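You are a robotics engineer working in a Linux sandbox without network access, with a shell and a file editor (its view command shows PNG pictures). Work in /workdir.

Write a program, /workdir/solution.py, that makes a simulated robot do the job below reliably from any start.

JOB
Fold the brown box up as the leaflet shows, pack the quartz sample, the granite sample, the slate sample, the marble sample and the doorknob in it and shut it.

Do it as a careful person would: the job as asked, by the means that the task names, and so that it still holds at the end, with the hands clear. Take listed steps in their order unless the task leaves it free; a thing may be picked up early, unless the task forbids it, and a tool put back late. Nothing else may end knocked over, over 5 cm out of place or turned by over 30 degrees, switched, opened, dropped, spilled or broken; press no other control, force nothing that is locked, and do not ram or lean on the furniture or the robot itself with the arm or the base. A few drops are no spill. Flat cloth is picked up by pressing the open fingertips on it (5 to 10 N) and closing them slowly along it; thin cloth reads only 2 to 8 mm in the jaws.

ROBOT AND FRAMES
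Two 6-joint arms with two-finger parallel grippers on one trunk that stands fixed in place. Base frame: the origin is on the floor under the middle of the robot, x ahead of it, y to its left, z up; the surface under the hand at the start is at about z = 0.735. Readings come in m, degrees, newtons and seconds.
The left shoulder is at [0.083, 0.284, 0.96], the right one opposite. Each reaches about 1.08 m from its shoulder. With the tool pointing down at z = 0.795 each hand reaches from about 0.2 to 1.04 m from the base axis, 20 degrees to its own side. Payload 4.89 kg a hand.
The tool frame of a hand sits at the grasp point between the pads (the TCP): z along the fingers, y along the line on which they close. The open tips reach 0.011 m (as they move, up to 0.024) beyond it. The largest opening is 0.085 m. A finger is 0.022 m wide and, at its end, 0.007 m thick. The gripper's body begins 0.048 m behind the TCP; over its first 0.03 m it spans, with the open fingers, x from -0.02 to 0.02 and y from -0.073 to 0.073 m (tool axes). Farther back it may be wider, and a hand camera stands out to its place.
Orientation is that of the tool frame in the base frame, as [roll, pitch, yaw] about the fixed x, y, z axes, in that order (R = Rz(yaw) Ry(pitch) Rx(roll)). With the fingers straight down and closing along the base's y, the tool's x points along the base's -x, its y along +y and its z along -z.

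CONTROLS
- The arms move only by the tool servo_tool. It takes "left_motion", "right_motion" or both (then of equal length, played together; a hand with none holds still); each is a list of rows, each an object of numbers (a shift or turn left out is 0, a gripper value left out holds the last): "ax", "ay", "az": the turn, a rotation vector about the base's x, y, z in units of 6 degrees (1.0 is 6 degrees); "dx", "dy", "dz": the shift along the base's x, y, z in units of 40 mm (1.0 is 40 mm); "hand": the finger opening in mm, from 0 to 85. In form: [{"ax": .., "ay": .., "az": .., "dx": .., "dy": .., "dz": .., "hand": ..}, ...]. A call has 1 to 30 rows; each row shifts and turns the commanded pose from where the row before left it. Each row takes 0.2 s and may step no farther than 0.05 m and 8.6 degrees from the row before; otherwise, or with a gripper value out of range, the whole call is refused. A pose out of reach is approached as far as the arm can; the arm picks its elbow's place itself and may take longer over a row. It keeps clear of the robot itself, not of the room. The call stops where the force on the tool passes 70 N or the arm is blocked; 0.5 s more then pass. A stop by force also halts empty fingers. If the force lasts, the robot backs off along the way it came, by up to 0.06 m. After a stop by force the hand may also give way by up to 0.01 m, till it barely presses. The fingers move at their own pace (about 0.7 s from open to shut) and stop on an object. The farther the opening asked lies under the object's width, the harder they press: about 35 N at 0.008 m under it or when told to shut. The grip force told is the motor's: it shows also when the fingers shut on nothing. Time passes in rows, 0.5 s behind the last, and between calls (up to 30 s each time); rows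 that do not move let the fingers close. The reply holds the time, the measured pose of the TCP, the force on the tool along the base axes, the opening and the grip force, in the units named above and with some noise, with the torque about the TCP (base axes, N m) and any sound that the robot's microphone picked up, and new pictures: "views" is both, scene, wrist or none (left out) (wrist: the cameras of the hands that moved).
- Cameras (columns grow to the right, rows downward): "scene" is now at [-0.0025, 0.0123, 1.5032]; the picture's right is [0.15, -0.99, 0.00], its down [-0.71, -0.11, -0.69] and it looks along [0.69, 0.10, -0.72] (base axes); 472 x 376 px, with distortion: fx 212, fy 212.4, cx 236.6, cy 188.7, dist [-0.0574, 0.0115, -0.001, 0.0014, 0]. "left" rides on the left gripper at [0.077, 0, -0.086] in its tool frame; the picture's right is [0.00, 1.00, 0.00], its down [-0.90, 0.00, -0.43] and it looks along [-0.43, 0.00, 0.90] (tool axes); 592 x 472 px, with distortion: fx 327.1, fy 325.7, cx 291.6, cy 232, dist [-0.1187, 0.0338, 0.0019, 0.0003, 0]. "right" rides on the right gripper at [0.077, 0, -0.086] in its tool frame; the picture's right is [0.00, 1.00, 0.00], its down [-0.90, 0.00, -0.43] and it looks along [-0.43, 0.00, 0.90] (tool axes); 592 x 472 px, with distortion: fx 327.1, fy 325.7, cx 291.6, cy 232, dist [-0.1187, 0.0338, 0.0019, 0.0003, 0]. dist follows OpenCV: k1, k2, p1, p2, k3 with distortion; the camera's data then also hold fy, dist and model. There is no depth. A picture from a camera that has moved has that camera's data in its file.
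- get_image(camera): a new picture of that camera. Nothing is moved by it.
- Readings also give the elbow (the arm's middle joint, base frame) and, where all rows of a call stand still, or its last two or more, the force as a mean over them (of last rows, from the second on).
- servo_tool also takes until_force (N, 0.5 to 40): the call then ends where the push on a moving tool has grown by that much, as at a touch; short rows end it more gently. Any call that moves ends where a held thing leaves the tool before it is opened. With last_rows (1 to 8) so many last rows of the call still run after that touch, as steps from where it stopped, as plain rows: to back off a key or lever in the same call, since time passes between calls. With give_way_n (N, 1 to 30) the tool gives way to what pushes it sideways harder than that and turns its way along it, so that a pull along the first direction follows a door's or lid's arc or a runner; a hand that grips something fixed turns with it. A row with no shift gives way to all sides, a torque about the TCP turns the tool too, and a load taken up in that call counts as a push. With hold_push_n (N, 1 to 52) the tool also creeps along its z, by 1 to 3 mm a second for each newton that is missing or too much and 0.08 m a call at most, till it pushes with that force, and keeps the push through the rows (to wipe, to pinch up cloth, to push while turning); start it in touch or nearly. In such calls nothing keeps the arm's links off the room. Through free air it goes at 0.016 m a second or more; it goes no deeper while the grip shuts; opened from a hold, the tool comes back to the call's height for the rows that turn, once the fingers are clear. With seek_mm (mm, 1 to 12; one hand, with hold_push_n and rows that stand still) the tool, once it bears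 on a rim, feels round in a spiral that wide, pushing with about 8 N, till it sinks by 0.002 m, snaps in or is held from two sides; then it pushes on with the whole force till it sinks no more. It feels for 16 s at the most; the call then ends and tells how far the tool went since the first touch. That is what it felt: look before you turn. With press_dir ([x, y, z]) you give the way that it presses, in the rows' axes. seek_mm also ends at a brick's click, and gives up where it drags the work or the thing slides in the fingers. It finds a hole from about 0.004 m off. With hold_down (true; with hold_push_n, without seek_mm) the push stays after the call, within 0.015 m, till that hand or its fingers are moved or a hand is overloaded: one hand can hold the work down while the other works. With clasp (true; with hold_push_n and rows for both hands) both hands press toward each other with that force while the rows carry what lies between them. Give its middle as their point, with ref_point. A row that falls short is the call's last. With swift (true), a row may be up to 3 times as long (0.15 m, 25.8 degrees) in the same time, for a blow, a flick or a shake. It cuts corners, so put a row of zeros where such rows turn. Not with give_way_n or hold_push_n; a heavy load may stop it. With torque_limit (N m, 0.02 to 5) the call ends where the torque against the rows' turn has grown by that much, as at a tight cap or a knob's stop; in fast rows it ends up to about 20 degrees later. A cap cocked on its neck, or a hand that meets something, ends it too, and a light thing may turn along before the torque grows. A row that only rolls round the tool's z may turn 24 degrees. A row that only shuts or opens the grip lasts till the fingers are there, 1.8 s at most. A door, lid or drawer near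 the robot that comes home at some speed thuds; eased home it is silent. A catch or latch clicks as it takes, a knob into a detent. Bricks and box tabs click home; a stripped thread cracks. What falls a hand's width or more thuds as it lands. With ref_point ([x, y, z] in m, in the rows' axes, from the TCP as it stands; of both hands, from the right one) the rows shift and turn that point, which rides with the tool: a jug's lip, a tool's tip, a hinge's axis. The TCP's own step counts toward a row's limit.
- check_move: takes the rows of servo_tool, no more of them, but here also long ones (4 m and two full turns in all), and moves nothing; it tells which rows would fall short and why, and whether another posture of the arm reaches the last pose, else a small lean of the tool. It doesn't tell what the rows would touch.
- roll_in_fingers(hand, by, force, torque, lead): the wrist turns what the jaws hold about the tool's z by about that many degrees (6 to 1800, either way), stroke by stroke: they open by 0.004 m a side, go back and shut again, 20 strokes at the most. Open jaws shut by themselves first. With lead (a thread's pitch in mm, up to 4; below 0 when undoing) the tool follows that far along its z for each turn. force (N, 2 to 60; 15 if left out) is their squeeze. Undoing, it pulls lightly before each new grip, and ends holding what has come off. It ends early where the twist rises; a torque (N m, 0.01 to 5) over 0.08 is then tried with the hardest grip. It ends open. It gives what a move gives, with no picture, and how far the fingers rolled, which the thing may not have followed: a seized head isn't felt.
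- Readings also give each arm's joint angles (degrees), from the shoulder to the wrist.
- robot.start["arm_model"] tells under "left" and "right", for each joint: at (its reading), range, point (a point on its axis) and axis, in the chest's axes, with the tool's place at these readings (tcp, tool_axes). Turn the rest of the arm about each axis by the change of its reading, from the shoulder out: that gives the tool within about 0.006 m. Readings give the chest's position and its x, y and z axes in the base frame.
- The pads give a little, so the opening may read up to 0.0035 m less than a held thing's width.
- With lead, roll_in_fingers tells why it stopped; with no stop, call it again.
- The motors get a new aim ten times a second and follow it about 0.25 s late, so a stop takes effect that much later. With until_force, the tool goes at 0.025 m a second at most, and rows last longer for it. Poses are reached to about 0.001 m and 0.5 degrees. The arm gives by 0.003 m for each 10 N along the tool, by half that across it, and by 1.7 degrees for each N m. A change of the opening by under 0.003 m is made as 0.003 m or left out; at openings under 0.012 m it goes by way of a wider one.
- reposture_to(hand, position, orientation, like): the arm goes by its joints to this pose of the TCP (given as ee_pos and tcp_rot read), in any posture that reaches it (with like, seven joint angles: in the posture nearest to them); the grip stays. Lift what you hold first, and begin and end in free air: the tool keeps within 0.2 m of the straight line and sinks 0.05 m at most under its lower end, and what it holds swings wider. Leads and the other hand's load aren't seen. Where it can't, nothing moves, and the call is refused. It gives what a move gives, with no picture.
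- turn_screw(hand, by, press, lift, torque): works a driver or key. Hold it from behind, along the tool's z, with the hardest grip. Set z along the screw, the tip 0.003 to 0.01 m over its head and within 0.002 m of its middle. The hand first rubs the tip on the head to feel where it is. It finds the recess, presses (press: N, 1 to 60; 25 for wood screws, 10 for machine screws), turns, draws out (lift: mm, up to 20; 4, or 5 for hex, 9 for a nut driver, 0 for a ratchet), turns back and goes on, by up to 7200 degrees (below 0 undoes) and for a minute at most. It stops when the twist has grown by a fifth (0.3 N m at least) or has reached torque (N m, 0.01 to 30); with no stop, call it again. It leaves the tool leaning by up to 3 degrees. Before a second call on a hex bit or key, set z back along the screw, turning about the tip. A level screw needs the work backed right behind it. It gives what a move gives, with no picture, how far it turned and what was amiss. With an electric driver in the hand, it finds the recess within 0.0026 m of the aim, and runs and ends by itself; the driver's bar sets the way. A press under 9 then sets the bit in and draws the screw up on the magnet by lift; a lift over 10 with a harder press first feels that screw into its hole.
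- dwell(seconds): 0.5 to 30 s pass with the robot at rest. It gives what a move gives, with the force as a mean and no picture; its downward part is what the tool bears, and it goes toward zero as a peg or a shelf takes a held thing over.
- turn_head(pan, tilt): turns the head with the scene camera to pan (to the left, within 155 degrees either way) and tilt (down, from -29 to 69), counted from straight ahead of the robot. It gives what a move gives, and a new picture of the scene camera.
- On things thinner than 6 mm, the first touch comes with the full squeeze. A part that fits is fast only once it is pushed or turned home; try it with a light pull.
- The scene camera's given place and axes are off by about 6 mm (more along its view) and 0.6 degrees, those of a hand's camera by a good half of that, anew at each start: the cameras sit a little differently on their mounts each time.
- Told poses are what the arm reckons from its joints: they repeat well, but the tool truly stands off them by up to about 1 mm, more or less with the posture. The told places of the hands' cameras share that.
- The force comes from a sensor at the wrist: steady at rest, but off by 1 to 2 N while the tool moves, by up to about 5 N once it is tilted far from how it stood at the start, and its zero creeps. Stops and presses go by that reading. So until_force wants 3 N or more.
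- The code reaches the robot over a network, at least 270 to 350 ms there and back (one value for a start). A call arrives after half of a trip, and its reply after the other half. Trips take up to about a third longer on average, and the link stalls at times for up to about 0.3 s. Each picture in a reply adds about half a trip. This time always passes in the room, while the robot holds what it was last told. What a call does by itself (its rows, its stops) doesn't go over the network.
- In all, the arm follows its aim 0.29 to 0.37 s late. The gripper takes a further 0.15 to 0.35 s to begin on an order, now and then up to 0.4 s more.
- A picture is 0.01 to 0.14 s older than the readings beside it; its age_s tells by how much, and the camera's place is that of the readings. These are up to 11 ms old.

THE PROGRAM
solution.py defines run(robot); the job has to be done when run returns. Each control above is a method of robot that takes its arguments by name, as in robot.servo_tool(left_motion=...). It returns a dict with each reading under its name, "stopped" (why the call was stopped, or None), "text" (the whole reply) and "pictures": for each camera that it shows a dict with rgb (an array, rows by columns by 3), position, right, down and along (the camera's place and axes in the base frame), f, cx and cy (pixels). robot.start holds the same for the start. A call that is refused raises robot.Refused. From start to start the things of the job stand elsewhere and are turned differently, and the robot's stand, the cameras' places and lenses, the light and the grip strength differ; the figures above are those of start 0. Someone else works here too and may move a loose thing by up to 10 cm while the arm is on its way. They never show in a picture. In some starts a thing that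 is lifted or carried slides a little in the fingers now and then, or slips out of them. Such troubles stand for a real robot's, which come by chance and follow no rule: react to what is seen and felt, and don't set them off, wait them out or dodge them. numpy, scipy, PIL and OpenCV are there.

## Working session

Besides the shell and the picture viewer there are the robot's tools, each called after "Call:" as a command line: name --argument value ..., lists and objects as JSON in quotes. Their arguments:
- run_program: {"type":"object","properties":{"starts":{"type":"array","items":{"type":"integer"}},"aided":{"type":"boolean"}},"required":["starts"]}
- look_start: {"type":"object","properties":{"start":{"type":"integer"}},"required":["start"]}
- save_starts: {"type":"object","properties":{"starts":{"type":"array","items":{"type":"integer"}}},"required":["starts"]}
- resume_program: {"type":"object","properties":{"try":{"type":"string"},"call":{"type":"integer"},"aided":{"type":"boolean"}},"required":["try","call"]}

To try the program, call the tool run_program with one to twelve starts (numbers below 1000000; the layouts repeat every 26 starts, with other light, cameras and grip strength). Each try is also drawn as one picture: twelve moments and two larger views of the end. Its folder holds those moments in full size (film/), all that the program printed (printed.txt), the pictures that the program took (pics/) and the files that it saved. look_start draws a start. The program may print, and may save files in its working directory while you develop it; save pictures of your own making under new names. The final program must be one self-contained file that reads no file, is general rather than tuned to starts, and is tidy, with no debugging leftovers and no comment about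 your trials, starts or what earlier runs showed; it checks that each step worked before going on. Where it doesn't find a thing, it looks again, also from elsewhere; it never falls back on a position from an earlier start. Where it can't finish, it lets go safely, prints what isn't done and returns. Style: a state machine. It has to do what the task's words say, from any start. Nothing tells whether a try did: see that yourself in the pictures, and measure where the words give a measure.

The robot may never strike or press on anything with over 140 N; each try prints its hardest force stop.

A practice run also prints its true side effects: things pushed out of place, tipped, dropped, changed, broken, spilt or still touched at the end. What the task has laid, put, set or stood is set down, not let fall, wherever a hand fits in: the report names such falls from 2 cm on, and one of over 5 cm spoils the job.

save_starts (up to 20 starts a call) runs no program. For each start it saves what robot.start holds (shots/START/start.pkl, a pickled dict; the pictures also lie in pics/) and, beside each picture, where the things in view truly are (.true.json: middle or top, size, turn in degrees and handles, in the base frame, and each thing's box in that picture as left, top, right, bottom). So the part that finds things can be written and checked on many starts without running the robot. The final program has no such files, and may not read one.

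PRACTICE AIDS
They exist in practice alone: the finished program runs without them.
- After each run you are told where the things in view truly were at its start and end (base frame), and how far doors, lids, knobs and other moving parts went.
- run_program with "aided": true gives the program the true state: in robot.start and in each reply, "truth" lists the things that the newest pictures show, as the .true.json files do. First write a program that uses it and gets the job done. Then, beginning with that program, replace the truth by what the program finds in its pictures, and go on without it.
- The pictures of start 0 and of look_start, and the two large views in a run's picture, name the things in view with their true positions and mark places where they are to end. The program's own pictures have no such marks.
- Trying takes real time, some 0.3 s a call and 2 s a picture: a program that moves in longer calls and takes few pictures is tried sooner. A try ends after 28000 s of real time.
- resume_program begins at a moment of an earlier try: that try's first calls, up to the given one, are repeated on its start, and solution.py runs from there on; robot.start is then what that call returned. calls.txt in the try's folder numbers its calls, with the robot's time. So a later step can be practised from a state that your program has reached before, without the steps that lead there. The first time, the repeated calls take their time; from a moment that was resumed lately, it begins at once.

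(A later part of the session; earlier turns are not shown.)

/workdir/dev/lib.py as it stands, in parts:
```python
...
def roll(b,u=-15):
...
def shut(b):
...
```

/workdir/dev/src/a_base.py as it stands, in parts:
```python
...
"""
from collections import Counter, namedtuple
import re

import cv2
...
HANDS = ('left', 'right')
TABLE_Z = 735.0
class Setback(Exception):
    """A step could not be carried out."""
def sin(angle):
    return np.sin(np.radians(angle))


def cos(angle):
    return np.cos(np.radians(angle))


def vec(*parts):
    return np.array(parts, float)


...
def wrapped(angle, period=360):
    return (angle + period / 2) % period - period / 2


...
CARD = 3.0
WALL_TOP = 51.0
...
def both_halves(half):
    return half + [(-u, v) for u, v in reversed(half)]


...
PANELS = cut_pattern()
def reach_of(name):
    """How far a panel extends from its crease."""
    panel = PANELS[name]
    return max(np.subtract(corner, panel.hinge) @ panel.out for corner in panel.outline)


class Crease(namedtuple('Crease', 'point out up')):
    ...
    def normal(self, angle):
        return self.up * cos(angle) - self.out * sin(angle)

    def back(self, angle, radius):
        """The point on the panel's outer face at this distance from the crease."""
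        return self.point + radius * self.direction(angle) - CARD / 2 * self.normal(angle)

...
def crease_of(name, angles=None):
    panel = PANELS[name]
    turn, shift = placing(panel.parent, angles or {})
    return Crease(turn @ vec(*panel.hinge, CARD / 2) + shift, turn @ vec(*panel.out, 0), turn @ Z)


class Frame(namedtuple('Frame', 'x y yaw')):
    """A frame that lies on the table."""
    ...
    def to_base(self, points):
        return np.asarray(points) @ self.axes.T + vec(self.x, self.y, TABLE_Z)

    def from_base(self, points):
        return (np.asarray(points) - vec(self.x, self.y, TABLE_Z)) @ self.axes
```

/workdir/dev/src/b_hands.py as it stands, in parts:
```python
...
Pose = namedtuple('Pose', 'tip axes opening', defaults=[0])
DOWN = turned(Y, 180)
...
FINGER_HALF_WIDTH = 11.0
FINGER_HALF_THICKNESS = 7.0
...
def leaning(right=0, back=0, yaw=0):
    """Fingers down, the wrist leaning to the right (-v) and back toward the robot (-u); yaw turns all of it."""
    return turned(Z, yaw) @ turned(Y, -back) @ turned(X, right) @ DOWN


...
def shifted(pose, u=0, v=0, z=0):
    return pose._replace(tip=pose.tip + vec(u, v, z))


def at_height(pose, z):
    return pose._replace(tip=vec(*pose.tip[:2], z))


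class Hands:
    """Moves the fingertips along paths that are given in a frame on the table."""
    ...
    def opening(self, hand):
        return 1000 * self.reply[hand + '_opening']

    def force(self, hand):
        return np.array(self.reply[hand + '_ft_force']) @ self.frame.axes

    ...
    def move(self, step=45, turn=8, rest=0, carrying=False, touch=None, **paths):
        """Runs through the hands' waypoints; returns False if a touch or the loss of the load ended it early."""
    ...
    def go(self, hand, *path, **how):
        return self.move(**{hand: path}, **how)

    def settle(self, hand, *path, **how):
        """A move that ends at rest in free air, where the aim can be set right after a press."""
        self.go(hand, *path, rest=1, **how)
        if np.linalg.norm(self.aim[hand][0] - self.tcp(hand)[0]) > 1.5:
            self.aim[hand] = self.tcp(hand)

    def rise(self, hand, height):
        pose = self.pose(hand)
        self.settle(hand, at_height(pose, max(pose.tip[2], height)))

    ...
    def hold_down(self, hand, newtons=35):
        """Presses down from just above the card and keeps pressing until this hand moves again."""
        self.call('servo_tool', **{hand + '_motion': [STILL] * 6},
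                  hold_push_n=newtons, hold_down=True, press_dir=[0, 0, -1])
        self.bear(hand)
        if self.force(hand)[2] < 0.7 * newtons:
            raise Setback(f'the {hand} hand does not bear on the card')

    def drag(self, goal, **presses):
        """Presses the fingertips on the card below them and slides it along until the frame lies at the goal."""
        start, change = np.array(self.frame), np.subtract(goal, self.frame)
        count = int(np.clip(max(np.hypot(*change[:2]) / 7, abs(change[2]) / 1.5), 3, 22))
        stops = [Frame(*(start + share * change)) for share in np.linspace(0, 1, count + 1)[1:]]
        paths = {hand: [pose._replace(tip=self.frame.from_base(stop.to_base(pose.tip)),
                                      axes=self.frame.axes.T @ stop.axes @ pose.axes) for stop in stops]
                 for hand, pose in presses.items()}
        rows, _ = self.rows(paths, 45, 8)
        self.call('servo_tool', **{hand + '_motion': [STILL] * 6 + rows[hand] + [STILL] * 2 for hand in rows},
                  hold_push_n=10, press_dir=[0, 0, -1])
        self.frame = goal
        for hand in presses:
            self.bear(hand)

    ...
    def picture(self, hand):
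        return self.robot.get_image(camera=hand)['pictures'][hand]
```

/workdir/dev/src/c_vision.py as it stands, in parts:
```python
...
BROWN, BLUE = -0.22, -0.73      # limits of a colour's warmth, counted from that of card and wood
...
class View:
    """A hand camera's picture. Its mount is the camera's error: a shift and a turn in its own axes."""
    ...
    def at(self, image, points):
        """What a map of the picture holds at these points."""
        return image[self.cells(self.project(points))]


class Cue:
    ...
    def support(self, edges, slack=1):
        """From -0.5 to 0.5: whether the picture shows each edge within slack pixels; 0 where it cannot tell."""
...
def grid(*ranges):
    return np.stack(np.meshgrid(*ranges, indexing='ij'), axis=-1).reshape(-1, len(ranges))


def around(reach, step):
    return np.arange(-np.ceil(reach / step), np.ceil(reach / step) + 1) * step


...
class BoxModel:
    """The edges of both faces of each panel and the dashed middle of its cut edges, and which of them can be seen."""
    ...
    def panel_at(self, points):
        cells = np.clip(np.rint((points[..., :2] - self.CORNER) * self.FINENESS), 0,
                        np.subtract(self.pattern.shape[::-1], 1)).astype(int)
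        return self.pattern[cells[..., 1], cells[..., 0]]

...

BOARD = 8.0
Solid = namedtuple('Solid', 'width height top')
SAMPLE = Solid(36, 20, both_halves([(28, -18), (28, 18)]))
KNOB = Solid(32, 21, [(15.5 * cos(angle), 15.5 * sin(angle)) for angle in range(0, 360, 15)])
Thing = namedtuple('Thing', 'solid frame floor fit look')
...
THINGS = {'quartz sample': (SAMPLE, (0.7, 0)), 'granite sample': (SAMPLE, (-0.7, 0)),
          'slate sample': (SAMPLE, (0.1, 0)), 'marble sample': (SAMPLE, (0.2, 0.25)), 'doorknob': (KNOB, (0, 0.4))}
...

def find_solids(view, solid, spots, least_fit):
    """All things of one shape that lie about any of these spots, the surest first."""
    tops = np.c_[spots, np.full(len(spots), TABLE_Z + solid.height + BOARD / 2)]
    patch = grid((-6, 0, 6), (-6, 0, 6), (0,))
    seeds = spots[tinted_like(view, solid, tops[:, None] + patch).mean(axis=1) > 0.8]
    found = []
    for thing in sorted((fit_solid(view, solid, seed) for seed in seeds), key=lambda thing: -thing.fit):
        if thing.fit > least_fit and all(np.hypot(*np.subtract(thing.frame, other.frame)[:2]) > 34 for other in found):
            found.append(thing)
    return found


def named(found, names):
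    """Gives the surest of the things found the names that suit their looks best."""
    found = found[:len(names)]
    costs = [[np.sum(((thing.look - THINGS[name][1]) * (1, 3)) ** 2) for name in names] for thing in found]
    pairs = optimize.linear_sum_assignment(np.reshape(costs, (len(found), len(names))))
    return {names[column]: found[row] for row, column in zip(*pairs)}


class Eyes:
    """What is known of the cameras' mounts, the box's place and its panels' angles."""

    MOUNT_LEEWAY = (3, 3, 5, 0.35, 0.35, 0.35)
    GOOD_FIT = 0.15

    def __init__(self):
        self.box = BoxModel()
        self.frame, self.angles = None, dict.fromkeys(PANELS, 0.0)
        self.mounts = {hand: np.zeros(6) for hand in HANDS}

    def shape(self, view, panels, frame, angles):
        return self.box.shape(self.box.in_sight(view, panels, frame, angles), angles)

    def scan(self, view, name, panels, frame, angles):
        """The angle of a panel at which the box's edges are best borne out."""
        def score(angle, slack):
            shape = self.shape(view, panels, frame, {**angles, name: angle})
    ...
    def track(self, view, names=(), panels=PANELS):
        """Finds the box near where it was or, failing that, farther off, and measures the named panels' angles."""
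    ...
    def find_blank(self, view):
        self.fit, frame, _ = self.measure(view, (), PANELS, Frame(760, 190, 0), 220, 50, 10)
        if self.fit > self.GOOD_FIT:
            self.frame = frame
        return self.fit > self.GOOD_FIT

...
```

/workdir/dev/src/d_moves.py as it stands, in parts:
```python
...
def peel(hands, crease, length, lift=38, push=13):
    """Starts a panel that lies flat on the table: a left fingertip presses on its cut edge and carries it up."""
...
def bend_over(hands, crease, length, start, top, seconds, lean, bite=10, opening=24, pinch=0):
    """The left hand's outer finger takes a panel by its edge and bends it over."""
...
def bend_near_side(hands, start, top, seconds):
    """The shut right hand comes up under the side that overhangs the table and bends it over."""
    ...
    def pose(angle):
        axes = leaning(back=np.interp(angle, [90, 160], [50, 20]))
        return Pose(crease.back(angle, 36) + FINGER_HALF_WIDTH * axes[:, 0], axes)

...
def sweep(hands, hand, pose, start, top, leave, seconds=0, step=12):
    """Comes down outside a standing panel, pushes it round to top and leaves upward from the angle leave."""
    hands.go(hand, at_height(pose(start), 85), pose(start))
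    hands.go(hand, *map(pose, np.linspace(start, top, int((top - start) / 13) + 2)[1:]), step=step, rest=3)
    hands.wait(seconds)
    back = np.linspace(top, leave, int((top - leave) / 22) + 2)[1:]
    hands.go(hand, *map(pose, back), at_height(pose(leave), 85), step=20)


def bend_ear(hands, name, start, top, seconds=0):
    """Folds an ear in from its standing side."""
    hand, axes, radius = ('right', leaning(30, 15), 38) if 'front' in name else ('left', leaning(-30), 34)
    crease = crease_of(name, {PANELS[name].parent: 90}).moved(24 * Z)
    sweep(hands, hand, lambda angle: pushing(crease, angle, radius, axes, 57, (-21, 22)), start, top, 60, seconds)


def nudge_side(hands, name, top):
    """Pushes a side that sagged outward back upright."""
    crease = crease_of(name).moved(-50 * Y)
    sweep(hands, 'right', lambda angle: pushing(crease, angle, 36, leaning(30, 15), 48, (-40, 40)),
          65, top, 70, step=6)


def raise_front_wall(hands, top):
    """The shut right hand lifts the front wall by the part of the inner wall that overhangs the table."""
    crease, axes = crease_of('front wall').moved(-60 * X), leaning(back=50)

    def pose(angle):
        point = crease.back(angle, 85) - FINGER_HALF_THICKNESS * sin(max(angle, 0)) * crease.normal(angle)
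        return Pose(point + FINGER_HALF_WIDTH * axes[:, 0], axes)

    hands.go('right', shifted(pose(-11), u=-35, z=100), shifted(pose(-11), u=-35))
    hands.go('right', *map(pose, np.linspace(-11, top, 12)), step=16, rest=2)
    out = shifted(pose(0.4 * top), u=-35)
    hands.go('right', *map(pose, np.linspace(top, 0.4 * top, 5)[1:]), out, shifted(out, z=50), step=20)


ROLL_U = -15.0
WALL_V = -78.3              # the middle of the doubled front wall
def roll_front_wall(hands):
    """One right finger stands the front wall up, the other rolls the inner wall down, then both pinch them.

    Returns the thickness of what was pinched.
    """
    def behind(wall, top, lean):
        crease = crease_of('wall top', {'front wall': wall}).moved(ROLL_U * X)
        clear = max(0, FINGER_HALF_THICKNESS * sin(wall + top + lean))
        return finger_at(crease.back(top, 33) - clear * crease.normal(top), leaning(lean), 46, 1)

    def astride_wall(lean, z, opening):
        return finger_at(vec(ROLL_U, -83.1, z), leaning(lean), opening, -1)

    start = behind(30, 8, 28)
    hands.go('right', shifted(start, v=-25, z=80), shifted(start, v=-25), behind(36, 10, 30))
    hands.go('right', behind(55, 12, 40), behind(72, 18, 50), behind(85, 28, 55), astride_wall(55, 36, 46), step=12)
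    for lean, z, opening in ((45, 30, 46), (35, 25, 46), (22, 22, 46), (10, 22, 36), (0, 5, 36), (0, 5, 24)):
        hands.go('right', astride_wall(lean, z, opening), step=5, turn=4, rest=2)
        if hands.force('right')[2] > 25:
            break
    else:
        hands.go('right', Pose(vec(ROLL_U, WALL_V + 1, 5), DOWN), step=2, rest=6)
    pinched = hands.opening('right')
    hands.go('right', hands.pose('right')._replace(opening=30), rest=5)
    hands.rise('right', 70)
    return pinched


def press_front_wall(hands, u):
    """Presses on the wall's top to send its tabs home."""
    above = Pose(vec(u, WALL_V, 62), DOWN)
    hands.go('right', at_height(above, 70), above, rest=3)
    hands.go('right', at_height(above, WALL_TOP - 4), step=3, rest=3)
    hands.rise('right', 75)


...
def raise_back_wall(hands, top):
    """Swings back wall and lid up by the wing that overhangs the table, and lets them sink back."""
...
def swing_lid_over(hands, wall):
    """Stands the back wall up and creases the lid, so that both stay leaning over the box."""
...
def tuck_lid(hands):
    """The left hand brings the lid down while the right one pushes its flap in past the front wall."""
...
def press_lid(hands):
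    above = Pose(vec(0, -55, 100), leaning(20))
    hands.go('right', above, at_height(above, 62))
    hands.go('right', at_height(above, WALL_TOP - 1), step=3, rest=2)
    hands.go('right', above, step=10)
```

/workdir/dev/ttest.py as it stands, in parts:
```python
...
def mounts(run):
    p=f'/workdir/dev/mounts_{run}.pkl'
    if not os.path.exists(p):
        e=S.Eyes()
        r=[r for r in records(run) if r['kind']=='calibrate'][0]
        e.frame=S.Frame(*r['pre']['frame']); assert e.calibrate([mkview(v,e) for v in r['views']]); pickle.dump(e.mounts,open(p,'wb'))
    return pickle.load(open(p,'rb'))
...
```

```bash
cd /workdir && python3 - <<'E'
s=open('dev/src/c_vision.py').read()
s=s.replace('''    """What is known of the cameras' mounts, the box's place and its panels' angles."""

    MOUNT_LEEWAY = (3, 3, 5, 0.35, 0.35, 0.35)
    GOOD_FIT = 0.15

    def __init__(self):
        self.box = BoxModel()
        self.frame, self.angles = None, dict.fromkeys(PANELS, 0.0)
''','''    """What is known of the cameras' mounts, the table's edge, the box's place and its panels' angles."""

    MOUNT_LEEWAY = (3, 3, 5, 0.35, 0.35, 0.35)
    GOOD_FIT = 0.15
    TABLE_THICKNESS = 27.0

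    def __init__(self):
        self.box = BoxModel()
        self.edge, self.frame, self.fit, self.angles = None, None, 0, dict.fromkeys(PANELS, 0.0)
''')
s+='''
    def find_edge(self, view):
        """Finds the x of the table's near edge: a long line beyond which the picture is redder."""
        camera = view.position
        xs = self.edge + around(35, 1.0) if self.edge else camera[0] + np.arange(-80.0, 300)
        points = grid(xs, camera[1] + around(330, 4), (TABLE_Z,)).reshape(len(xs), -1, 3)
        on_box = ndimage.binary_dilation(self.box.panel_at(self.frame.from_base(points)) >= 0, np.ones((9, 5)))
        bare = view.at(view.clear & (view.warmth > BROWN - 0.3), points) & ~on_box
        bare = ndimage.binary_erosion(bare, np.ones((17, 1)))
        redness = ndimage.uniform_filter1d(view.at(view.colour[..., 1], points), 8, axis=0)
        step = np.clip(np.roll(redness, -6, axis=0) - np.roll(redness, 6, axis=0), -0.05, 0.08) / 0.08
        line = view.outlines.support(points[:, :, None] + np.outer((-1, 1), Y), 0) + 0.5
        merit = np.prod([(part * bare).sum(axis=1) / np.maximum(bare.sum(axis=1), 25) for part in (step, line)], axis=0)
        if merit.max() > 0.12:
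            seen = xs[merit.argmax()]
            self.edge = seen + max(0, seen - camera[0]) * self.TABLE_THICKNESS / (camera[2] - TABLE_Z)
        return merit.max() > 0.12

    def cloth_on_blank(self, view):
        """If blue cloth lies on the flat box's far edge: a spot (u, v) well inside the cloth, beyond the box."""
        points = grid(np.arange(40, 230, 3), np.arange(-130, 330, 3), (CARD,)).reshape(64, -1, 3)

        def blue(height):
            return view.at(view.clear & (view.warmth < BLUE), self.frame.to_base(points + height * Z))

        if np.sum(blue(0) & ndimage.binary_dilation(self.box.panel_at(points) >= 0, iterations=2)) < 12:
            return None
        depth = ndimage.distance_transform_edt(ndimage.binary_closing(blue(25), iterations=2))
        return points.reshape(-1, 3)[np.argmax(depth - np.abs(points[..., 0] - 165) / 5), :2]

    def in_tray(self, spots):
        return np.abs(self.frame.from_base(np.c_[spots, np.zeros(len(spots))])[:, :2]).max(axis=1) < 72

    def things(self, view, names):
        """Those of the named things that the view shows outside the box."""
        spots = grid(self.edge + np.arange(6, 350, 12), view.position[1] + around(250, 12))
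        found = {}
        for solid in {THINGS[name][0].width: THINGS[name][0] for name in names}.values():
            alike = [name for name in names if THINGS[name][0] is solid]
            found.update(named(find_solids(view, solid, spots[~self.in_tray(spots)]), alike))
        return found

    def contents(self, view):
        spots = self.frame.to_base(grid(around(60, 12), around(60, 12), (0,)))[:, :2]
        return [thing for solid in (SAMPLE, KNOB) for thing in find_solids(view, solid, spots)]

    def closer(self, view, thing):
        """The thing as a close view shows it, or None if it is no longer there."""
        found = find_solids(view, thing.solid, thing.frame[:2] + grid(around(20, 10), around(20, 10)))
        return found[0] if found else None
'''
s=s.replace("def find_solids(view, solid, spots, least_fit):","def find_solids(view, solid, spots):")
s=s.replace("if thing.fit > least_fit and all(","if thing.fit > LEAST_FIT and all(")
s=s.replace("BOARD = 8.0\n","BOARD = 8.0\nLEAST_FIT = 0.14\n")
s=s.replace("SAMPLE = Solid(36, 20, both_halves([(28, -18), (28, 18)]))","SAMPLE = Solid(36, 20, ((28, -18), (28, 18), (-28, 18), (-28, -18)))")
s=s.replace("KNOB = Solid(32, 21, [(15.5 * cos(angle), 15.5 * sin(angle)) for angle in range(0, 360, 15)])","KNOB = Solid(32, 21, tuple((15.5 * cos(angle), 15.5 * sin(angle)) for angle in range(0, 360, 15)))")
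s=s.replace("for solid in {THINGS[name][0].width: THINGS[name][0] for name in names}.values():","for solid in {THINGS[name][0] for name in names}:")
open('dev/src/c_vision.py','w').write(s)

s=open('dev/src/a_base.py').read()
s=s.replace("from collections import Counter, namedtuple\n","from collections import Counter, namedtuple\nfrom contextlib import contextmanager\n")
open('dev/src/a_base.py','w').write(s)

s=open('dev/src/b_hands.py').read()
s=s.replace('''    def drag(self, goal, **presses):''','''    def drag(self, goal, newtons=10, **presses):''').replace("hold_push_n=10, press_dir","hold_push_n=newtons, press_dir")
open('dev/src/b_hands.py','w').write(s)

s=open('dev/src/d_moves.py').read()
s=s.replace("axes = leaning(back=np.interp(angle, [90, 160], [50, 20]))","axes = leaning(back=np.interp(angle, [90, 160], [48, 20]), yaw=np.interp(angle, [60, 140], [20, 0]))")
s=s.replace('''    """Pushes a side that sagged outward back upright."""
    crease = crease_of(name).moved(-50 * Y)
''','''    """Pushes a standing side to the angle top: inward from outside or, for less than 90, outward from inside."""
    crease = crease_of(name).moved(-50 * Y)
    if top < 90:
        crease, top = crease._replace(out=-crease.out), 180 - top
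''')
s=s.replace('''    hands.go(hand, at_height(pose(start), 85), pose(start))
''','''    hands.go(hand, at_height(pose(start), 85), at_height(pose(start), 60))
    if not hands.go(hand, pose(start), touch=8):
        raise Setback('the fingers came down on something')
''')
old=s[s.index("    else:\n        hands.go('right', Pose(vec(ROLL_U, WALL_V + 1, 5), DOWN), step=2, rest=6)"):s.index("def press_front_wall")]
print(old)
open('dev/src/d_moves.py','w').write(s)
E
cat > dev/src/e_job.py <<'E'

# ------------------------------------------------------------------ the job

SIDES = ('near side', 'far side')
FRONT_EARS = ('near front ear', 'far front ear')
BACK_EARS = ('near back ear', 'far back ear')
WINGS = ('near wing', 'far wing')
LID = ('lid', 'flap') + WINGS
SET_SHARE = 0.55            # the share of a bend that the card keeps
EAR_BENT_BACK = -28         # bending a side over bends its ears back against the end walls
OVERHANG_X = 46.0           # the base's middle lies this far from the table's edge while the box is folded
PLACES = dict(zip(THINGS, ((-33, -37), (33, -37), (-33, 15), (33, 15), (0, 55))))
LOWEST_V = -19              # with a full grip the hand gets no nearer to the front wall

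OVER_BLANK = Pose(vec(0, 60, 240), leaning(back=1))
OVER_FRONT = Pose(vec(15, -100, 185), leaning(12))
OVER_BACK = Pose(vec(15, 125, 185), leaning(-12))
OVER_LID = Pose(vec(10, 285, 185), leaning(-15))
OVER_TRAY = Pose(vec(15, -30, 185), leaning(8))
LEFT_ASIDE = Pose(vec(0, 370, 150), DOWN)


class Job:
    """The state machine. A state attempts one step, looks at what came of it and returns the next state's name."""

    STEPS = {
        'survey': 'find the box and the things to pack',
        'free_blank': 'draw the flat box from under the cloth',
        'place_blank': 'slide the flat box to the edge of the table',
        'calibrate': 'measure the flat box closely',
        'fold_far_side': 'fold the far side up',
        'fold_near_side': 'fold the near side up',
        'fold_front_ears': 'fold the front ears in',
        'square_sides': 'square the sides',
        'raise_front': 'raise the front wall',
        'roll_front': 'roll the inner wall in',
        'lock_front': 'lock the inner wall',
        'shift_box': 'slide the box over to the things',
        'fold_back_ears': 'fold the back ears in',
        'raise_back': 'raise the back wall',
        'hold_lid': 'lay the lid back',
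        'fold_wings': 'fold the wings in',
        'fold_flap': 'fold the flap in',
        'free_lid': 'let go of the lid',
        'pack': 'pack the samples and the doorknob',
        'swing_lid': 'swing the lid over',
        'shut_lid': 'shut the lid',
        'slide_back': 'slide the box back from the edge',
    }
    MOST_VISITS = {'place_blank': 10, 'fold_front_ears': 7, 'fold_back_ears': 7, 'fold_wings': 7, 'pack': 18}

    def __init__(self, robot):
        self.hands, self.eyes = Hands(robot), Eyes()
        self.angles = self.eyes.angles
        self.troubles = (Setback, robot.Refused)
        self.state, self.visits = 'survey', Counter()
        self.holder = self.cloth = self.goal_y = None
        self.things, self.bent_to = {}, {}

    def run(self):
        try:
            while self.state != 'done':
                self.visits[self.state] += 1
                if self.visits[self.state] > self.MOST_VISITS.get(self.state, 5):
                    raise Setback('it does not come right')
                self.state = getattr(self, self.state)()
            print('The box is folded, packed and shut.')
        except self.troubles as trouble:
            self.give_up(trouble)

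    @contextmanager
    def attempt(self):
        """Moves that may go wrong: the hands then back off, and the state goes on to look."""
        try:
            yield
        except self.troubles as trouble:
            print(f'Trouble while trying to {self.STEPS[self.state]}: {trouble}')
            self.back_off()

    def back_off(self):
        """Lifts each hand that is not holding the work down clear of it."""
        for hand in HANDS:
            if hand != self.holder:
                try:
                    if self.hands.opening(hand) > self.hands.told_opening[hand] + 4:
                        self.release(hand)
                    self.hands.rise(hand, 110)
                except self.troubles as trouble:
                    print(f'Could not lift the {hand} hand: {trouble}')

    def release(self, hand):
        """Sets down what the hand grips, right where it is, and opens."""
        self.hands.go(hand, at_height(self.hands.pose(hand), 3), step=3, touch=4)
        self.hands.grip(hand, min(85, round(self.hands.opening(hand)) + 10))

    def give_up(self, trouble):
        self.holder = None
        self.back_off()
        steps = list(self.STEPS)
        print(f'Could not {self.STEPS[self.state]}: {trouble}.')
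        print('Not done: ' + '; '.join(self.STEPS[step] for step in steps[steps.index(self.state):]) + '.')

    # ---- looking, holding and sliding

    def view(self, hand, pose=None):
        if pose:
            with self.attempt():
                self.hands.settle(hand, pose)
        return View(hand, self.hands.picture(hand), self.hands.opening(hand), self.eyes.mounts[hand])

    def over_table(self, x, y, height, lean):
        """The open hand over a spot that is given in the base frame."""
        frame = self.hands.frame
        return Pose(frame.from_base(vec(x, y, TABLE_Z + height)), frame.axes.T @ leaning(back=lean), 85)

    def look(self, hand, pose, *names, panels=PANELS):
        """Measures the box's place and the named panels' angles, from elsewhere if need be."""
        for shift in ((0, 0, 0), (0, 0, 70), (-30, 50 if hand == 'left' else -50, 40)):
            view = self.view(hand, shifted(pose, *shift))
            if self.eyes.track(view, names, panels):
                self.hands.frame = self.eyes.frame
                return view
        raise Setback('the box is not to be seen')

    def bears(self, hand):
        return self.holder == hand and self.hands.force(hand)[2] > 15

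    def hold(self, hand, pose, height=95):
        if not self.bears(hand):
            self.let_go()
            self.hands.go(hand, at_height(pose, height), pose)
            self.hands.hold_down(hand)
            self.holder = hand

    def hold_base(self):
        self.hold('left', Pose(vec(10, 40, 8), leaning(-35)))

    def let_go(self, height=75):
        if self.holder:
            hand, self.holder = self.holder, None
            self.hands.rise(hand, height)

    @property
    def goal(self):
        return Frame(self.eyes.edge + OVERHANG_X, self.goal_y, 0)

    def is_placed(self, slack=1.0):
        """Whether the box lies square to the table's edge and overhangs it by as much as it should."""
        return np.all(np.abs(np.subtract(self.eyes.frame, self.goal)) < slack * vec(7, 15, 2.5))

    def drag_box(self, right_v):
        """Both hands press on the box and slide it toward its goal; the fingertips lag, so they go a little past."""
        hands = self.hands
        left, right = Pose(vec(10, 205, 7), leaning(-8, 8)), Pose(vec(10, right_v, 7), leaning(20, 18))
        self.let_go(90)
        hands.move(left=[at_height(left, 90), left], right=[at_height(right, 90), right])
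        hands.drag(Frame(*(self.goal + np.subtract(self.goal, hands.frame) * (0.1, 0.1, 0))), left=left, right=right)
        self.eyes.frame = hands.frame = self.goal
        hands.rise('left', 75)
        hands.rise('right', 75)

    def next_bend(self, name, first, wanted, most):
        """How far to bend a panel: as far as first, and on later tries by what it has fallen short."""
        if name in self.bent_to and self.angles[name] > 0.7 * wanted:
            first = self.bent_to[name] + max(0, wanted - self.angles[name]) / SET_SHARE
        self.bent_to[name] = min(first, most)
        return self.bent_to[name]

    def fold_off_table(self, name, crease, top, seconds, lean, bite):
        """Bends a panel over with the left hand, peeling it off the table first if it still lies there."""
        length, rest = reach_of(name), self.angles[name]
        if rest < 15 and not any(peel(self.hands, crease, length, push=push) for push in (15, 19)):
            raise Setback(f'the {name} slips off the fingertip')
        start = max(np.degrees(np.arcsin((bite + 4) / length)), min(rest - 15, 60))
        bend_over(self.hands, crease, length, start, top, seconds, lean, bite)
        self.angles[name] = SET_SHARE * top

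    # ---- getting ready

    def survey(self):
        """Finds the flat box, the table's edge and the things."""
        for spot in (None, (700, 220), (620, 120), (800, 300)):
            view = self.view('left', spot and self.over_table(*spot, 330, lean=3))
            if self.eyes.find_blank(view) and self.eyes.find_edge(view):
                break
        else:
            raise Setback('no flat box is to be seen on a table')
        self.hands.frame = self.eyes.frame
        self.find_things(list(THINGS), self.eyes.frame.y - 290)
        self.goal_y = max(thing.frame.y for thing in self.things.values()) + 250
        return 'place_blank'

    def find_things(self, names, y, wanted=None):
        """Looks over the table about this y for the named things, until all of them or the wanted one are seen."""
        self.things = {}
        for dx, dy, height, lean in ((0, 0, 250, 8), (50, 0, 200, 12), (0, 90, 250, 8), (0, -110, 250, 8),
                                     (-70, 0, 250, 0), (60, -80, 200, 16)):
            view = self.view('right', self.over_table(self.eyes.edge + 130 + dx, y + dy, height, lean))
            found = self.eyes.things(view, names)
            if len(found) > len(self.things) or wanted in found:
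                self.things = found
            if len(found) == len(names) or wanted in found:
                return
        if not self.things:
            raise Setback('none of the things to pack is to be seen')

    def place_blank(self):
        """Drags the flat box square to the table's edge, so that its near panels can be reached from below."""
        hands, eyes = self.hands, self.eyes
        hands.go('right', self.over_table(eyes.edge + 60, self.goal_y - 330, 200, lean=8))
        view = self.view('left', OVER_BLANK)
        if not eyes.find_blank(view):
            return 'survey'
        eyes.find_edge(view)
        hands.frame, self.cloth = eyes.frame, eyes.cloth_on_blank(view)
        if self.cloth is not None:
            return 'free_blank'
        if self.is_placed():
            return 'calibrate'
        with self.attempt():
            self.drag_box(-105)
        return 'place_blank'

    def free_blank(self):
        """The left hand keeps the cloth where it is while the right one draws the box from under it."""
        hands = self.hands
        pin, press = Pose(vec(*self.cloth, 100), leaning(back=30)), Pose(vec(-40, 55, 7), leaning(25, 15), 60)
        with self.attempt():
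            hands.move(left=[pin], right=[at_height(press, 110)])
            hands.go('left', at_height(pin, 5), touch=4)
            hands.hold_down('left', 12)
            hands.go('right', press)
            hands.drag(Frame(*hands.frame.to_base(-65 * X)[:2], hands.frame.yaw), 18, right=press)
            hands.rise('right', 75)
            hands.rise('left', 120)
        return 'place_blank'

    def calibrate(self):
        """Views of the flat box with each hand turned two ways tell how the cameras sit and where the box is."""
        views = [self.view('left', OVER_BLANK), self.view('left', Pose(vec(0, 70, 220), leaning(yaw=-90)))]
        self.hands.go('left', Pose(vec(90, 200, 170), leaning(yaw=-90), 40))
        views += [self.view('right', Pose(vec(0, -70, 220), leaning(yaw=90))),
                  self.view('right', Pose(vec(5, -60, 205), leaning(14, 6)))]
        if not self.eyes.calibrate(views):
            return 'place_blank'
        self.eyes.find_edge(views[0])
        self.hands.frame = self.eyes.frame
        return 'fold_far_side'

    # ---- folding, in the leaflet's order

    def fold_far_side(self):
        with self.attempt():
            self.hold('right', Pose(vec(-18, -30, 8), leaning(40)))
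            top = self.next_bend('far side', 165, 88, 174)
            self.fold_off_table('far side', crease_of('far side').moved(30 * Y), top, 8, lean=10, bite=12)
            self.angles.update({'far front ear': EAR_BENT_BACK, 'far back ear': EAR_BENT_BACK})
        self.look('left', Pose(vec(30, 90, 185), leaning(yaw=-90), 24), 'far side')
        return 'fold_near_side' if self.angles['far side'] > 83 else 'fold_far_side'

    def fold_near_side(self):
        with self.attempt():
            if not self.is_placed(4):
                self.drag_box(0)
            else:
                self.let_go() if self.holder == 'right' else None
                self.hands.go('right', Pose(vec(-130, -90, 110), leaning(back=40, yaw=20)))
                self.hold_base()
                top = self.next_bend('near side', 164, 88, 174)
                bend_near_side(self.hands, min(self.angles['near side'] - 22, 60), top, 8)
                self.angles.update({'near side': 89, 'near front ear': EAR_BENT_BACK, 'near back ear': EAR_BENT_BACK})
        self.look('right', OVER_FRONT, *SIDES, *FRONT_EARS)
        return 'fold_front_ears' if self.angles['near side'] > 83 else 'fold_near_side'

    def fold_ear(self, name, first, wanted):
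        start = min(self.angles[name] - 17, 55 if self.angles[name] > 50 else EAR_BENT_BACK - 17)
        top = self.next_bend(name, first, wanted, 175)
        bend_ear(self.hands, name, start, top, 3 * (top == 175))
        self.angles[name] = wanted

    def fold_front_ears(self):
        """Folds one ear for each visit. A side that leans inward would drive its ear into the base."""
        with self.attempt():
            self.hold_base()
            ear = next(name for name in FRONT_EARS if self.angles[name] < 74)
            if self.angles[PANELS[ear].parent] > 91.5:
                nudge_side(self.hands, PANELS[ear].parent, 72)
            self.fold_ear(ear, 160, 83)
        self.look('right', OVER_FRONT, *SIDES, *FRONT_EARS)
        return 'square_sides' if min(self.angles[name] for name in FRONT_EARS) >= 74 else 'fold_front_ears'

    def square_sides(self):
        """Folding the ears pulls the sides outward, and then the ears stand too high for the wall top."""
        tries = self.visits['square_sides']
        with self.attempt():
            self.hold_base()
            for name in reversed(SIDES):
                if self.angles[name] < 88:
                    nudge_side(self.hands, name, 90 + 7 * tries)
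        self.look('right', OVER_FRONT, *SIDES, *FRONT_EARS)
        return 'raise_front' if min(self.angles[name] for name in SIDES) > 87.5 - 1.5 * tries else 'square_sides'

    def raise_front(self):
        with self.attempt():
            if not self.is_placed(3) or self.hands.frame.to_base(LIFT_SPOT)[0] > self.eyes.edge - 5:
                self.drag_box(0)
                self.hands.go('left', OVER_LID)
            else:
                self.hold_base()
                raise_front_wall(self.hands, 85)
                self.angles.update({'front wall': 41, 'wall top': 3, 'inner wall': 1})
        self.look('right', OVER_FRONT, *SIDES, *FRONT_EARS, 'front wall')
        return 'roll_front' if self.angles['front wall'] > 34 else 'raise_front'

    def roll_front(self):
        doubled = False
        with self.attempt():
            self.hold_base()
            doubled = 7.5 < roll_front_wall(self.hands) < 11
        if doubled:
            self.angles.update({'front wall': 90, 'wall top': 81, 'inner wall': 98},
                               **dict.fromkeys(SIDES + FRONT_EARS, 90))
            self.look('right', OVER_FRONT, 'front wall')
        else:
            self.look('right', OVER_FRONT, *SIDES, *FRONT_EARS, 'front wall', 'wall top', 'inner wall')
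        return 'lock_front' if doubled and self.angles['front wall'] > 84 else 'roll_front'

    def lock_front(self):
        """Each of the inner wall's two tabs clicks as it drops into its slot."""
        heard = self.hands.heard
        with self.attempt():
            self.hold_base()
            for u in (ROLL_U, 40, -40):
                if heard.count('click') < 2:
                    press_front_wall(self.hands, u, 1 + 3 * self.visits['lock_front'])
        self.look('right', OVER_FRONT, 'front wall')
        if self.angles['front wall'] < 84:
            heard.clear()
            return 'roll_front'
        return 'shift_box' if heard.count('click') >= 2 or self.visits['lock_front'] > 2 else 'lock_front'

    def shift_box(self):
        """Draws the box toward the things by its front wall, so that the right hand can reach the lid."""
        hands = self.hands
        if self.visits['shift_box'] == 1:
            self.find_things(list(THINGS), self.goal_y - 284)
            self.goal_y = min(self.goal_y, max(thing.frame.y for thing in self.things.values()) + 155)
        pinch = Pose(vec(ROLL_U, WALL_V, 15), DOWN, 30)
        with self.attempt():
            hands.go('right', at_height(pinch, 80), at_height(pinch, 60))
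            if not hands.go('right', pinch, touch=8):
                raise Setback('the fingers came down on something')
            hands.go('right', pinch._replace(opening=0), rest=6)
            self.let_go(100)
            hands.frame = self.eyes.frame = self.goal
            hands.go('right', pinch._replace(opening=0), step=12, rest=2)
            hands.go('right', pinch, rest=5)
            hands.rise('right', 90)
        self.let_go(100)
        self.look('left', OVER_BACK, *BACK_EARS)
        return 'fold_back_ears' if self.is_placed(1.5) else 'shift_box'

    def hold_tray(self):
        self.hold('right', Pose(vec(0, 5, 8), leaning(22)))

    def fold_back_ears(self):
        """Folds one ear for each visit."""
        with self.attempt():
            for ear in [name for name in BACK_EARS if self.angles[name] < 84][:1]:
                self.hold_tray()
                self.fold_ear(ear, 174, 92)
        self.look('left', OVER_BACK, *BACK_EARS)
        if not self.is_placed(3):
            self.let_go(100)
            return 'shift_box'
        return 'raise_back' if min(self.angles[name] for name in BACK_EARS) >= 84 else 'fold_back_ears'

    def raise_back(self):
        with self.attempt():
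            self.hold_tray()
            raise_back_wall(self.hands, 97)
            self.hands.rise('left', 150)
            self.angles['back wall'] = 34
        self.look('left', shifted(OVER_LID, v=30, z=50), 'back wall')
        return 'hold_lid' if self.angles['back wall'] > 22 else 'raise_back'

    def hold_lid(self):
        """The right hand presses the lid down on the table; the light tray rocks up behind it."""
        hands, axes = self.hands, leaning(35, 10)
        with self.attempt():
            self.let_go(110)
            hands.move(left=[LEFT_ASIDE], right=[Pose(vec(0, 120, 190), axes)])
            hands.go('right', Pose(vec(0, 175, 140), axes))
            hands.go('right', Pose(vec(0, 190, 60), axes), Pose(vec(0, 190, 10), axes), step=15)
            hands.hold_down('right')
            self.holder = 'right'
        if not self.bears('right'):
            self.look('right', OVER_TRAY, 'back wall')
            return 'hold_lid'
        self.angles['back wall'] = 0
        return self.check_lid()

    def check_lid(self):
        """Looks at the lid that the right hand holds down and tells what it still needs."""
        if not self.bears('right'):
            self.holder = None
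            self.back_off()
            self.look('right', OVER_TRAY, 'back wall')
            return 'hold_lid'
        self.hands.rise('left', 110)
        self.look('left', OVER_LID, *WINGS, 'flap', panels=LID)
        if min(self.angles[name] for name in WINGS) < 88:
            return 'fold_wings'
        return 'fold_flap' if self.angles['flap'] < 56 else 'free_lid'

    def fold_wings(self):
        """Folds one wing for each visit."""
        hands = self.hands
        name = next(name for name in WINGS if self.angles[name] < 88)
        crease, seconds = crease_of(name), 5 if name in self.bent_to else 2
        with self.attempt():
            hands.go('left', Pose(vec(0, 260, 110) + 110 * crease.out, leaning(yaw=-90), 40))
            if name == 'near wing':
                start = np.clip(self.angles[name] - 15, 0, 50)
                bend_over(hands, crease, reach_of(name), start, 178, seconds, lean=22, opening=40, pinch=4)
            else:
                self.fold_off_table(name, crease, 178, seconds, lean=12, bite=10)
            self.angles[name], self.bent_to[name] = 98, 178
        return self.check_lid()

    def fold_flap(self):
        """The flap is left short of square: pressing on the inner wall, it is what keeps the lid shut."""
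        with self.attempt():
            self.fold_off_table('flap', crease_of('flap'), self.next_bend('flap', 130, 66, 150), 0, lean=12, bite=10)
        return self.check_lid()

    def free_lid(self):
        hands, pose = self.hands, self.hands.pose('right')
        with self.attempt():
            hands.go('left', LEFT_ASIDE)
            self.holder = None
            hands.settle('right', shifted(pose, v=-10, z=50), shifted(pose, v=-60, z=130), step=20)
        self.angles['back wall'] = 30
        return 'pack'

    # ---- packing

    def pack(self):
        """Looks into the box and fills the first place that is still free."""
        inside = self.eyes.contents(self.look('right', OVER_TRAY, 'back wall'))
        if len(inside) == len(THINGS):
            return 'swing_lid'
        strays = [thing for thing in inside if not any(self.lies_at(thing, name) for name in THINGS)]
        left_out = [name for name in THINGS if not any(self.lies_at(thing, name) for thing in inside)]
        name = left_out[0]
        thing = next((thing for thing in strays if thing.solid is THINGS[name][0]), None)
        if thing is None:
            if name not in self.things:
                self.find_things(left_out, self.eyes.frame.y - 190, name)
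            name = next(name for name in left_out if name in self.things)
            thing = self.things.pop(name)
        with self.attempt():
            self.pick(thing)
            self.put(thing.solid, *PLACES[name])
        return 'pack'

    def lies_at(self, thing, name):
        u, v, _ = self.eyes.frame.from_base(vec(thing.frame.x, thing.frame.y, 0))
        square = thing.solid is KNOB or abs(wrapped(thing.frame.yaw - self.eyes.frame.yaw, 180)) < 15
        return thing.solid is THINGS[name][0] and square and np.abs(vec(u, v) - PLACES[name]).max() < 9

    @staticmethod
    def grip_pose(solid, u, v, floor, yaw, opening):
        axes = leaning(back=18 if solid is KNOB else 10, yaw=yaw)
        return Pose(vec(u, v, floor + 6) + 7 * axes[:, 2] * (1, 1, 0), axes, opening)

    def pick(self, thing):
        hands, solid = self.hands, thing.solid

        def grip():
            u, v, _ = hands.frame.from_base(vec(thing.frame.x, thing.frame.y, 0))
            yaw = 0 if solid is KNOB else wrapped(thing.frame.yaw - hands.frame.yaw, 180)
            return self.grip_pose(solid, u, v, thing.floor, yaw, solid.width + 18)

        above = grip()._replace(tip=grip().tip - 105 * grip().axes[:, 2])
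        thing = self.eyes.closer(self.view('right', above), thing)
        if thing is None:
            raise Setback('the thing is no longer where it was')
        hands.go('right', shifted(grip(), z=28))
        if not hands.go('right', grip(), touch=6) and hands.pose('right').tip[2] > thing.floor + 11:
            raise Setback('the fingers came down on something')
        if abs(hands.grip('right', solid.width - 10) - solid.width) > 4:
            hands.grip('right', solid.width + 18)
            raise Setback('the thing is not in the grip')

    def set_down(self, pose, lowest):
        """Lowers the held thing until it touches; returns where the hand then is."""
        self.hands.go('right', at_height(pose, lowest), step=3, touch=4)
        return self.hands.pose('right')

    def put(self, solid, u, v):
        hands, width = self.hands, solid.width
        start = hands.pose('right')
        goal = self.grip_pose(solid, u, max(v, LOWEST_V), CARD, 90 if solid is KNOB else 0, start.opening)
        path = [at_height(start, 66)]
        if start.tip[1] < -135:
            path = [at_height(start, 42), goal._replace(tip=vec((start.tip[0] + u) / 2, -135, 66))]
        hands.go('right', *path, at_height(goal, 66), shifted(goal, z=13), step=20, carrying=True)
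        if hands.opening('right') < width - 5:
            hands.grip('right', width + 8)
            raise Setback('the thing slipped out of the fingers')
        hands.go('right', self.set_down(goal, 3)._replace(opening=width + 8), rest=4)
        if v < LOWEST_V:
            hands.go('right', at_height(hands.pose('right'), 17), rest=1)
            hands.grip('right', width - 10)
            lifted = shifted(hands.pose('right'), z=3)
            moved = shifted(lifted, v=v - LOWEST_V)
            hands.go('right', lifted, moved, step=6)
            hands.go('right', self.set_down(moved, 12)._replace(opening=width + 6), rest=4)
        hands.go('right', at_height(hands.pose('right'), 85), step=20)

    # ---- shutting

    def swing_lid(self):
        aside = Pose(vec(15, -170, 200), leaning(25))
        with self.attempt():
            self.hands.go('right', aside)
            swing_lid_over(self.hands, self.angles['back wall'])
            self.angles.update({'back wall': 51, 'lid': 34})
        self.look('right', aside, 'back wall', 'lid')
        return 'shut_lid' if self.angles['back wall'] + self.angles['lid'] > 65 else 'swing_lid'

    def lid_is_shut(self):
        self.angles.update({'back wall': 88, 'lid': 92, 'flap': 87})
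        self.look('right', OVER_TRAY, 'lid')
        return self.angles['back wall'] + self.angles['lid'] > 175

    def shut_lid(self):
        with self.attempt():
            tuck_lid(self.hands)
            press_lid(self.hands)
        self.hands.go('left', Pose(vec(0, 260, 170), leaning(-15), 70))
        return 'slide_back' if self.lid_is_shut() else 'shut_lid'

    def slide_back(self):
        """Pushes the shut box by its near side until it stands wholly on the table."""
        hands = self.hands
        push = Pose(vec(-78 - FINGER_HALF_WIDTH, 0, 16), leaning(back=15), 85)
        travel = self.eyes.edge + 90 - hands.frame.x
        with self.attempt():
            hands.go('right', shifted(push, u=-20, z=70), shifted(push, u=-20))
            hands.go('right', shifted(push, u=travel), step=8)
            hands.go('right', shifted(push, u=travel - 20), shifted(push, u=travel - 20, z=70))
            hands.frame = self.eyes.frame = hands.frame._replace(x=hands.frame.x + travel)
        if not self.lid_is_shut():
            return 'shut_lid'
        return 'done' if hands.frame.x > self.eyes.edge + 77 else 'slide_back'


def run(robot):
    Job(robot).run()
E
python3 - <<'E'
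s=open('/workdir/dev/src/d_moves.py').read()
s=s.replace('''def raise_front_wall(hands, top):
    """The shut right hand lifts the front wall by the part of the inner wall that overhangs the table."""
    crease, axes = crease_of('front wall').moved(-60 * X), leaning(back=50)

    def pose(angle):
        point = crease.back(angle, 85) - FINGER_HALF_THICKNESS * sin(max(angle, 0)) * crease.normal(angle)
''','''LIFT_SPOT = vec(-60, -166.6, 0)


def raise_front_wall(hands, top):
    """The shut right hand lifts the front wall by a spot of the inner wall that overhangs the table."""
    crease, axes = crease_of('front wall').moved(LIFT_SPOT[0] * X), leaning(back=50)
    radius = (LIFT_SPOT - crease.point) @ crease.out

    def pose(angle):
        point = crease.back(angle, radius) - FINGER_HALF_THICKNESS * sin(max(angle, 0)) * crease.normal(angle)
''')
s=s.replace("def press_front_wall(hands, u):","def press_front_wall(hands, u, depth):").replace("at_height(above, WALL_TOP - 4), step=3","at_height(above, WALL_TOP - depth), step=3")
open('/workdir/dev/src/d_moves.py','w').write(s)
E
```

```text
    else:
        hands.go('right', Pose(vec(ROLL_U, WALL_V + 1, 5), DOWN), step=2, rest=6)
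    pinched = hands.opening('right')
    hands.go('right', hands.pose('right')._replace(opening=30), rest=5)
    hands.rise('right', 70)
    return pinched
```

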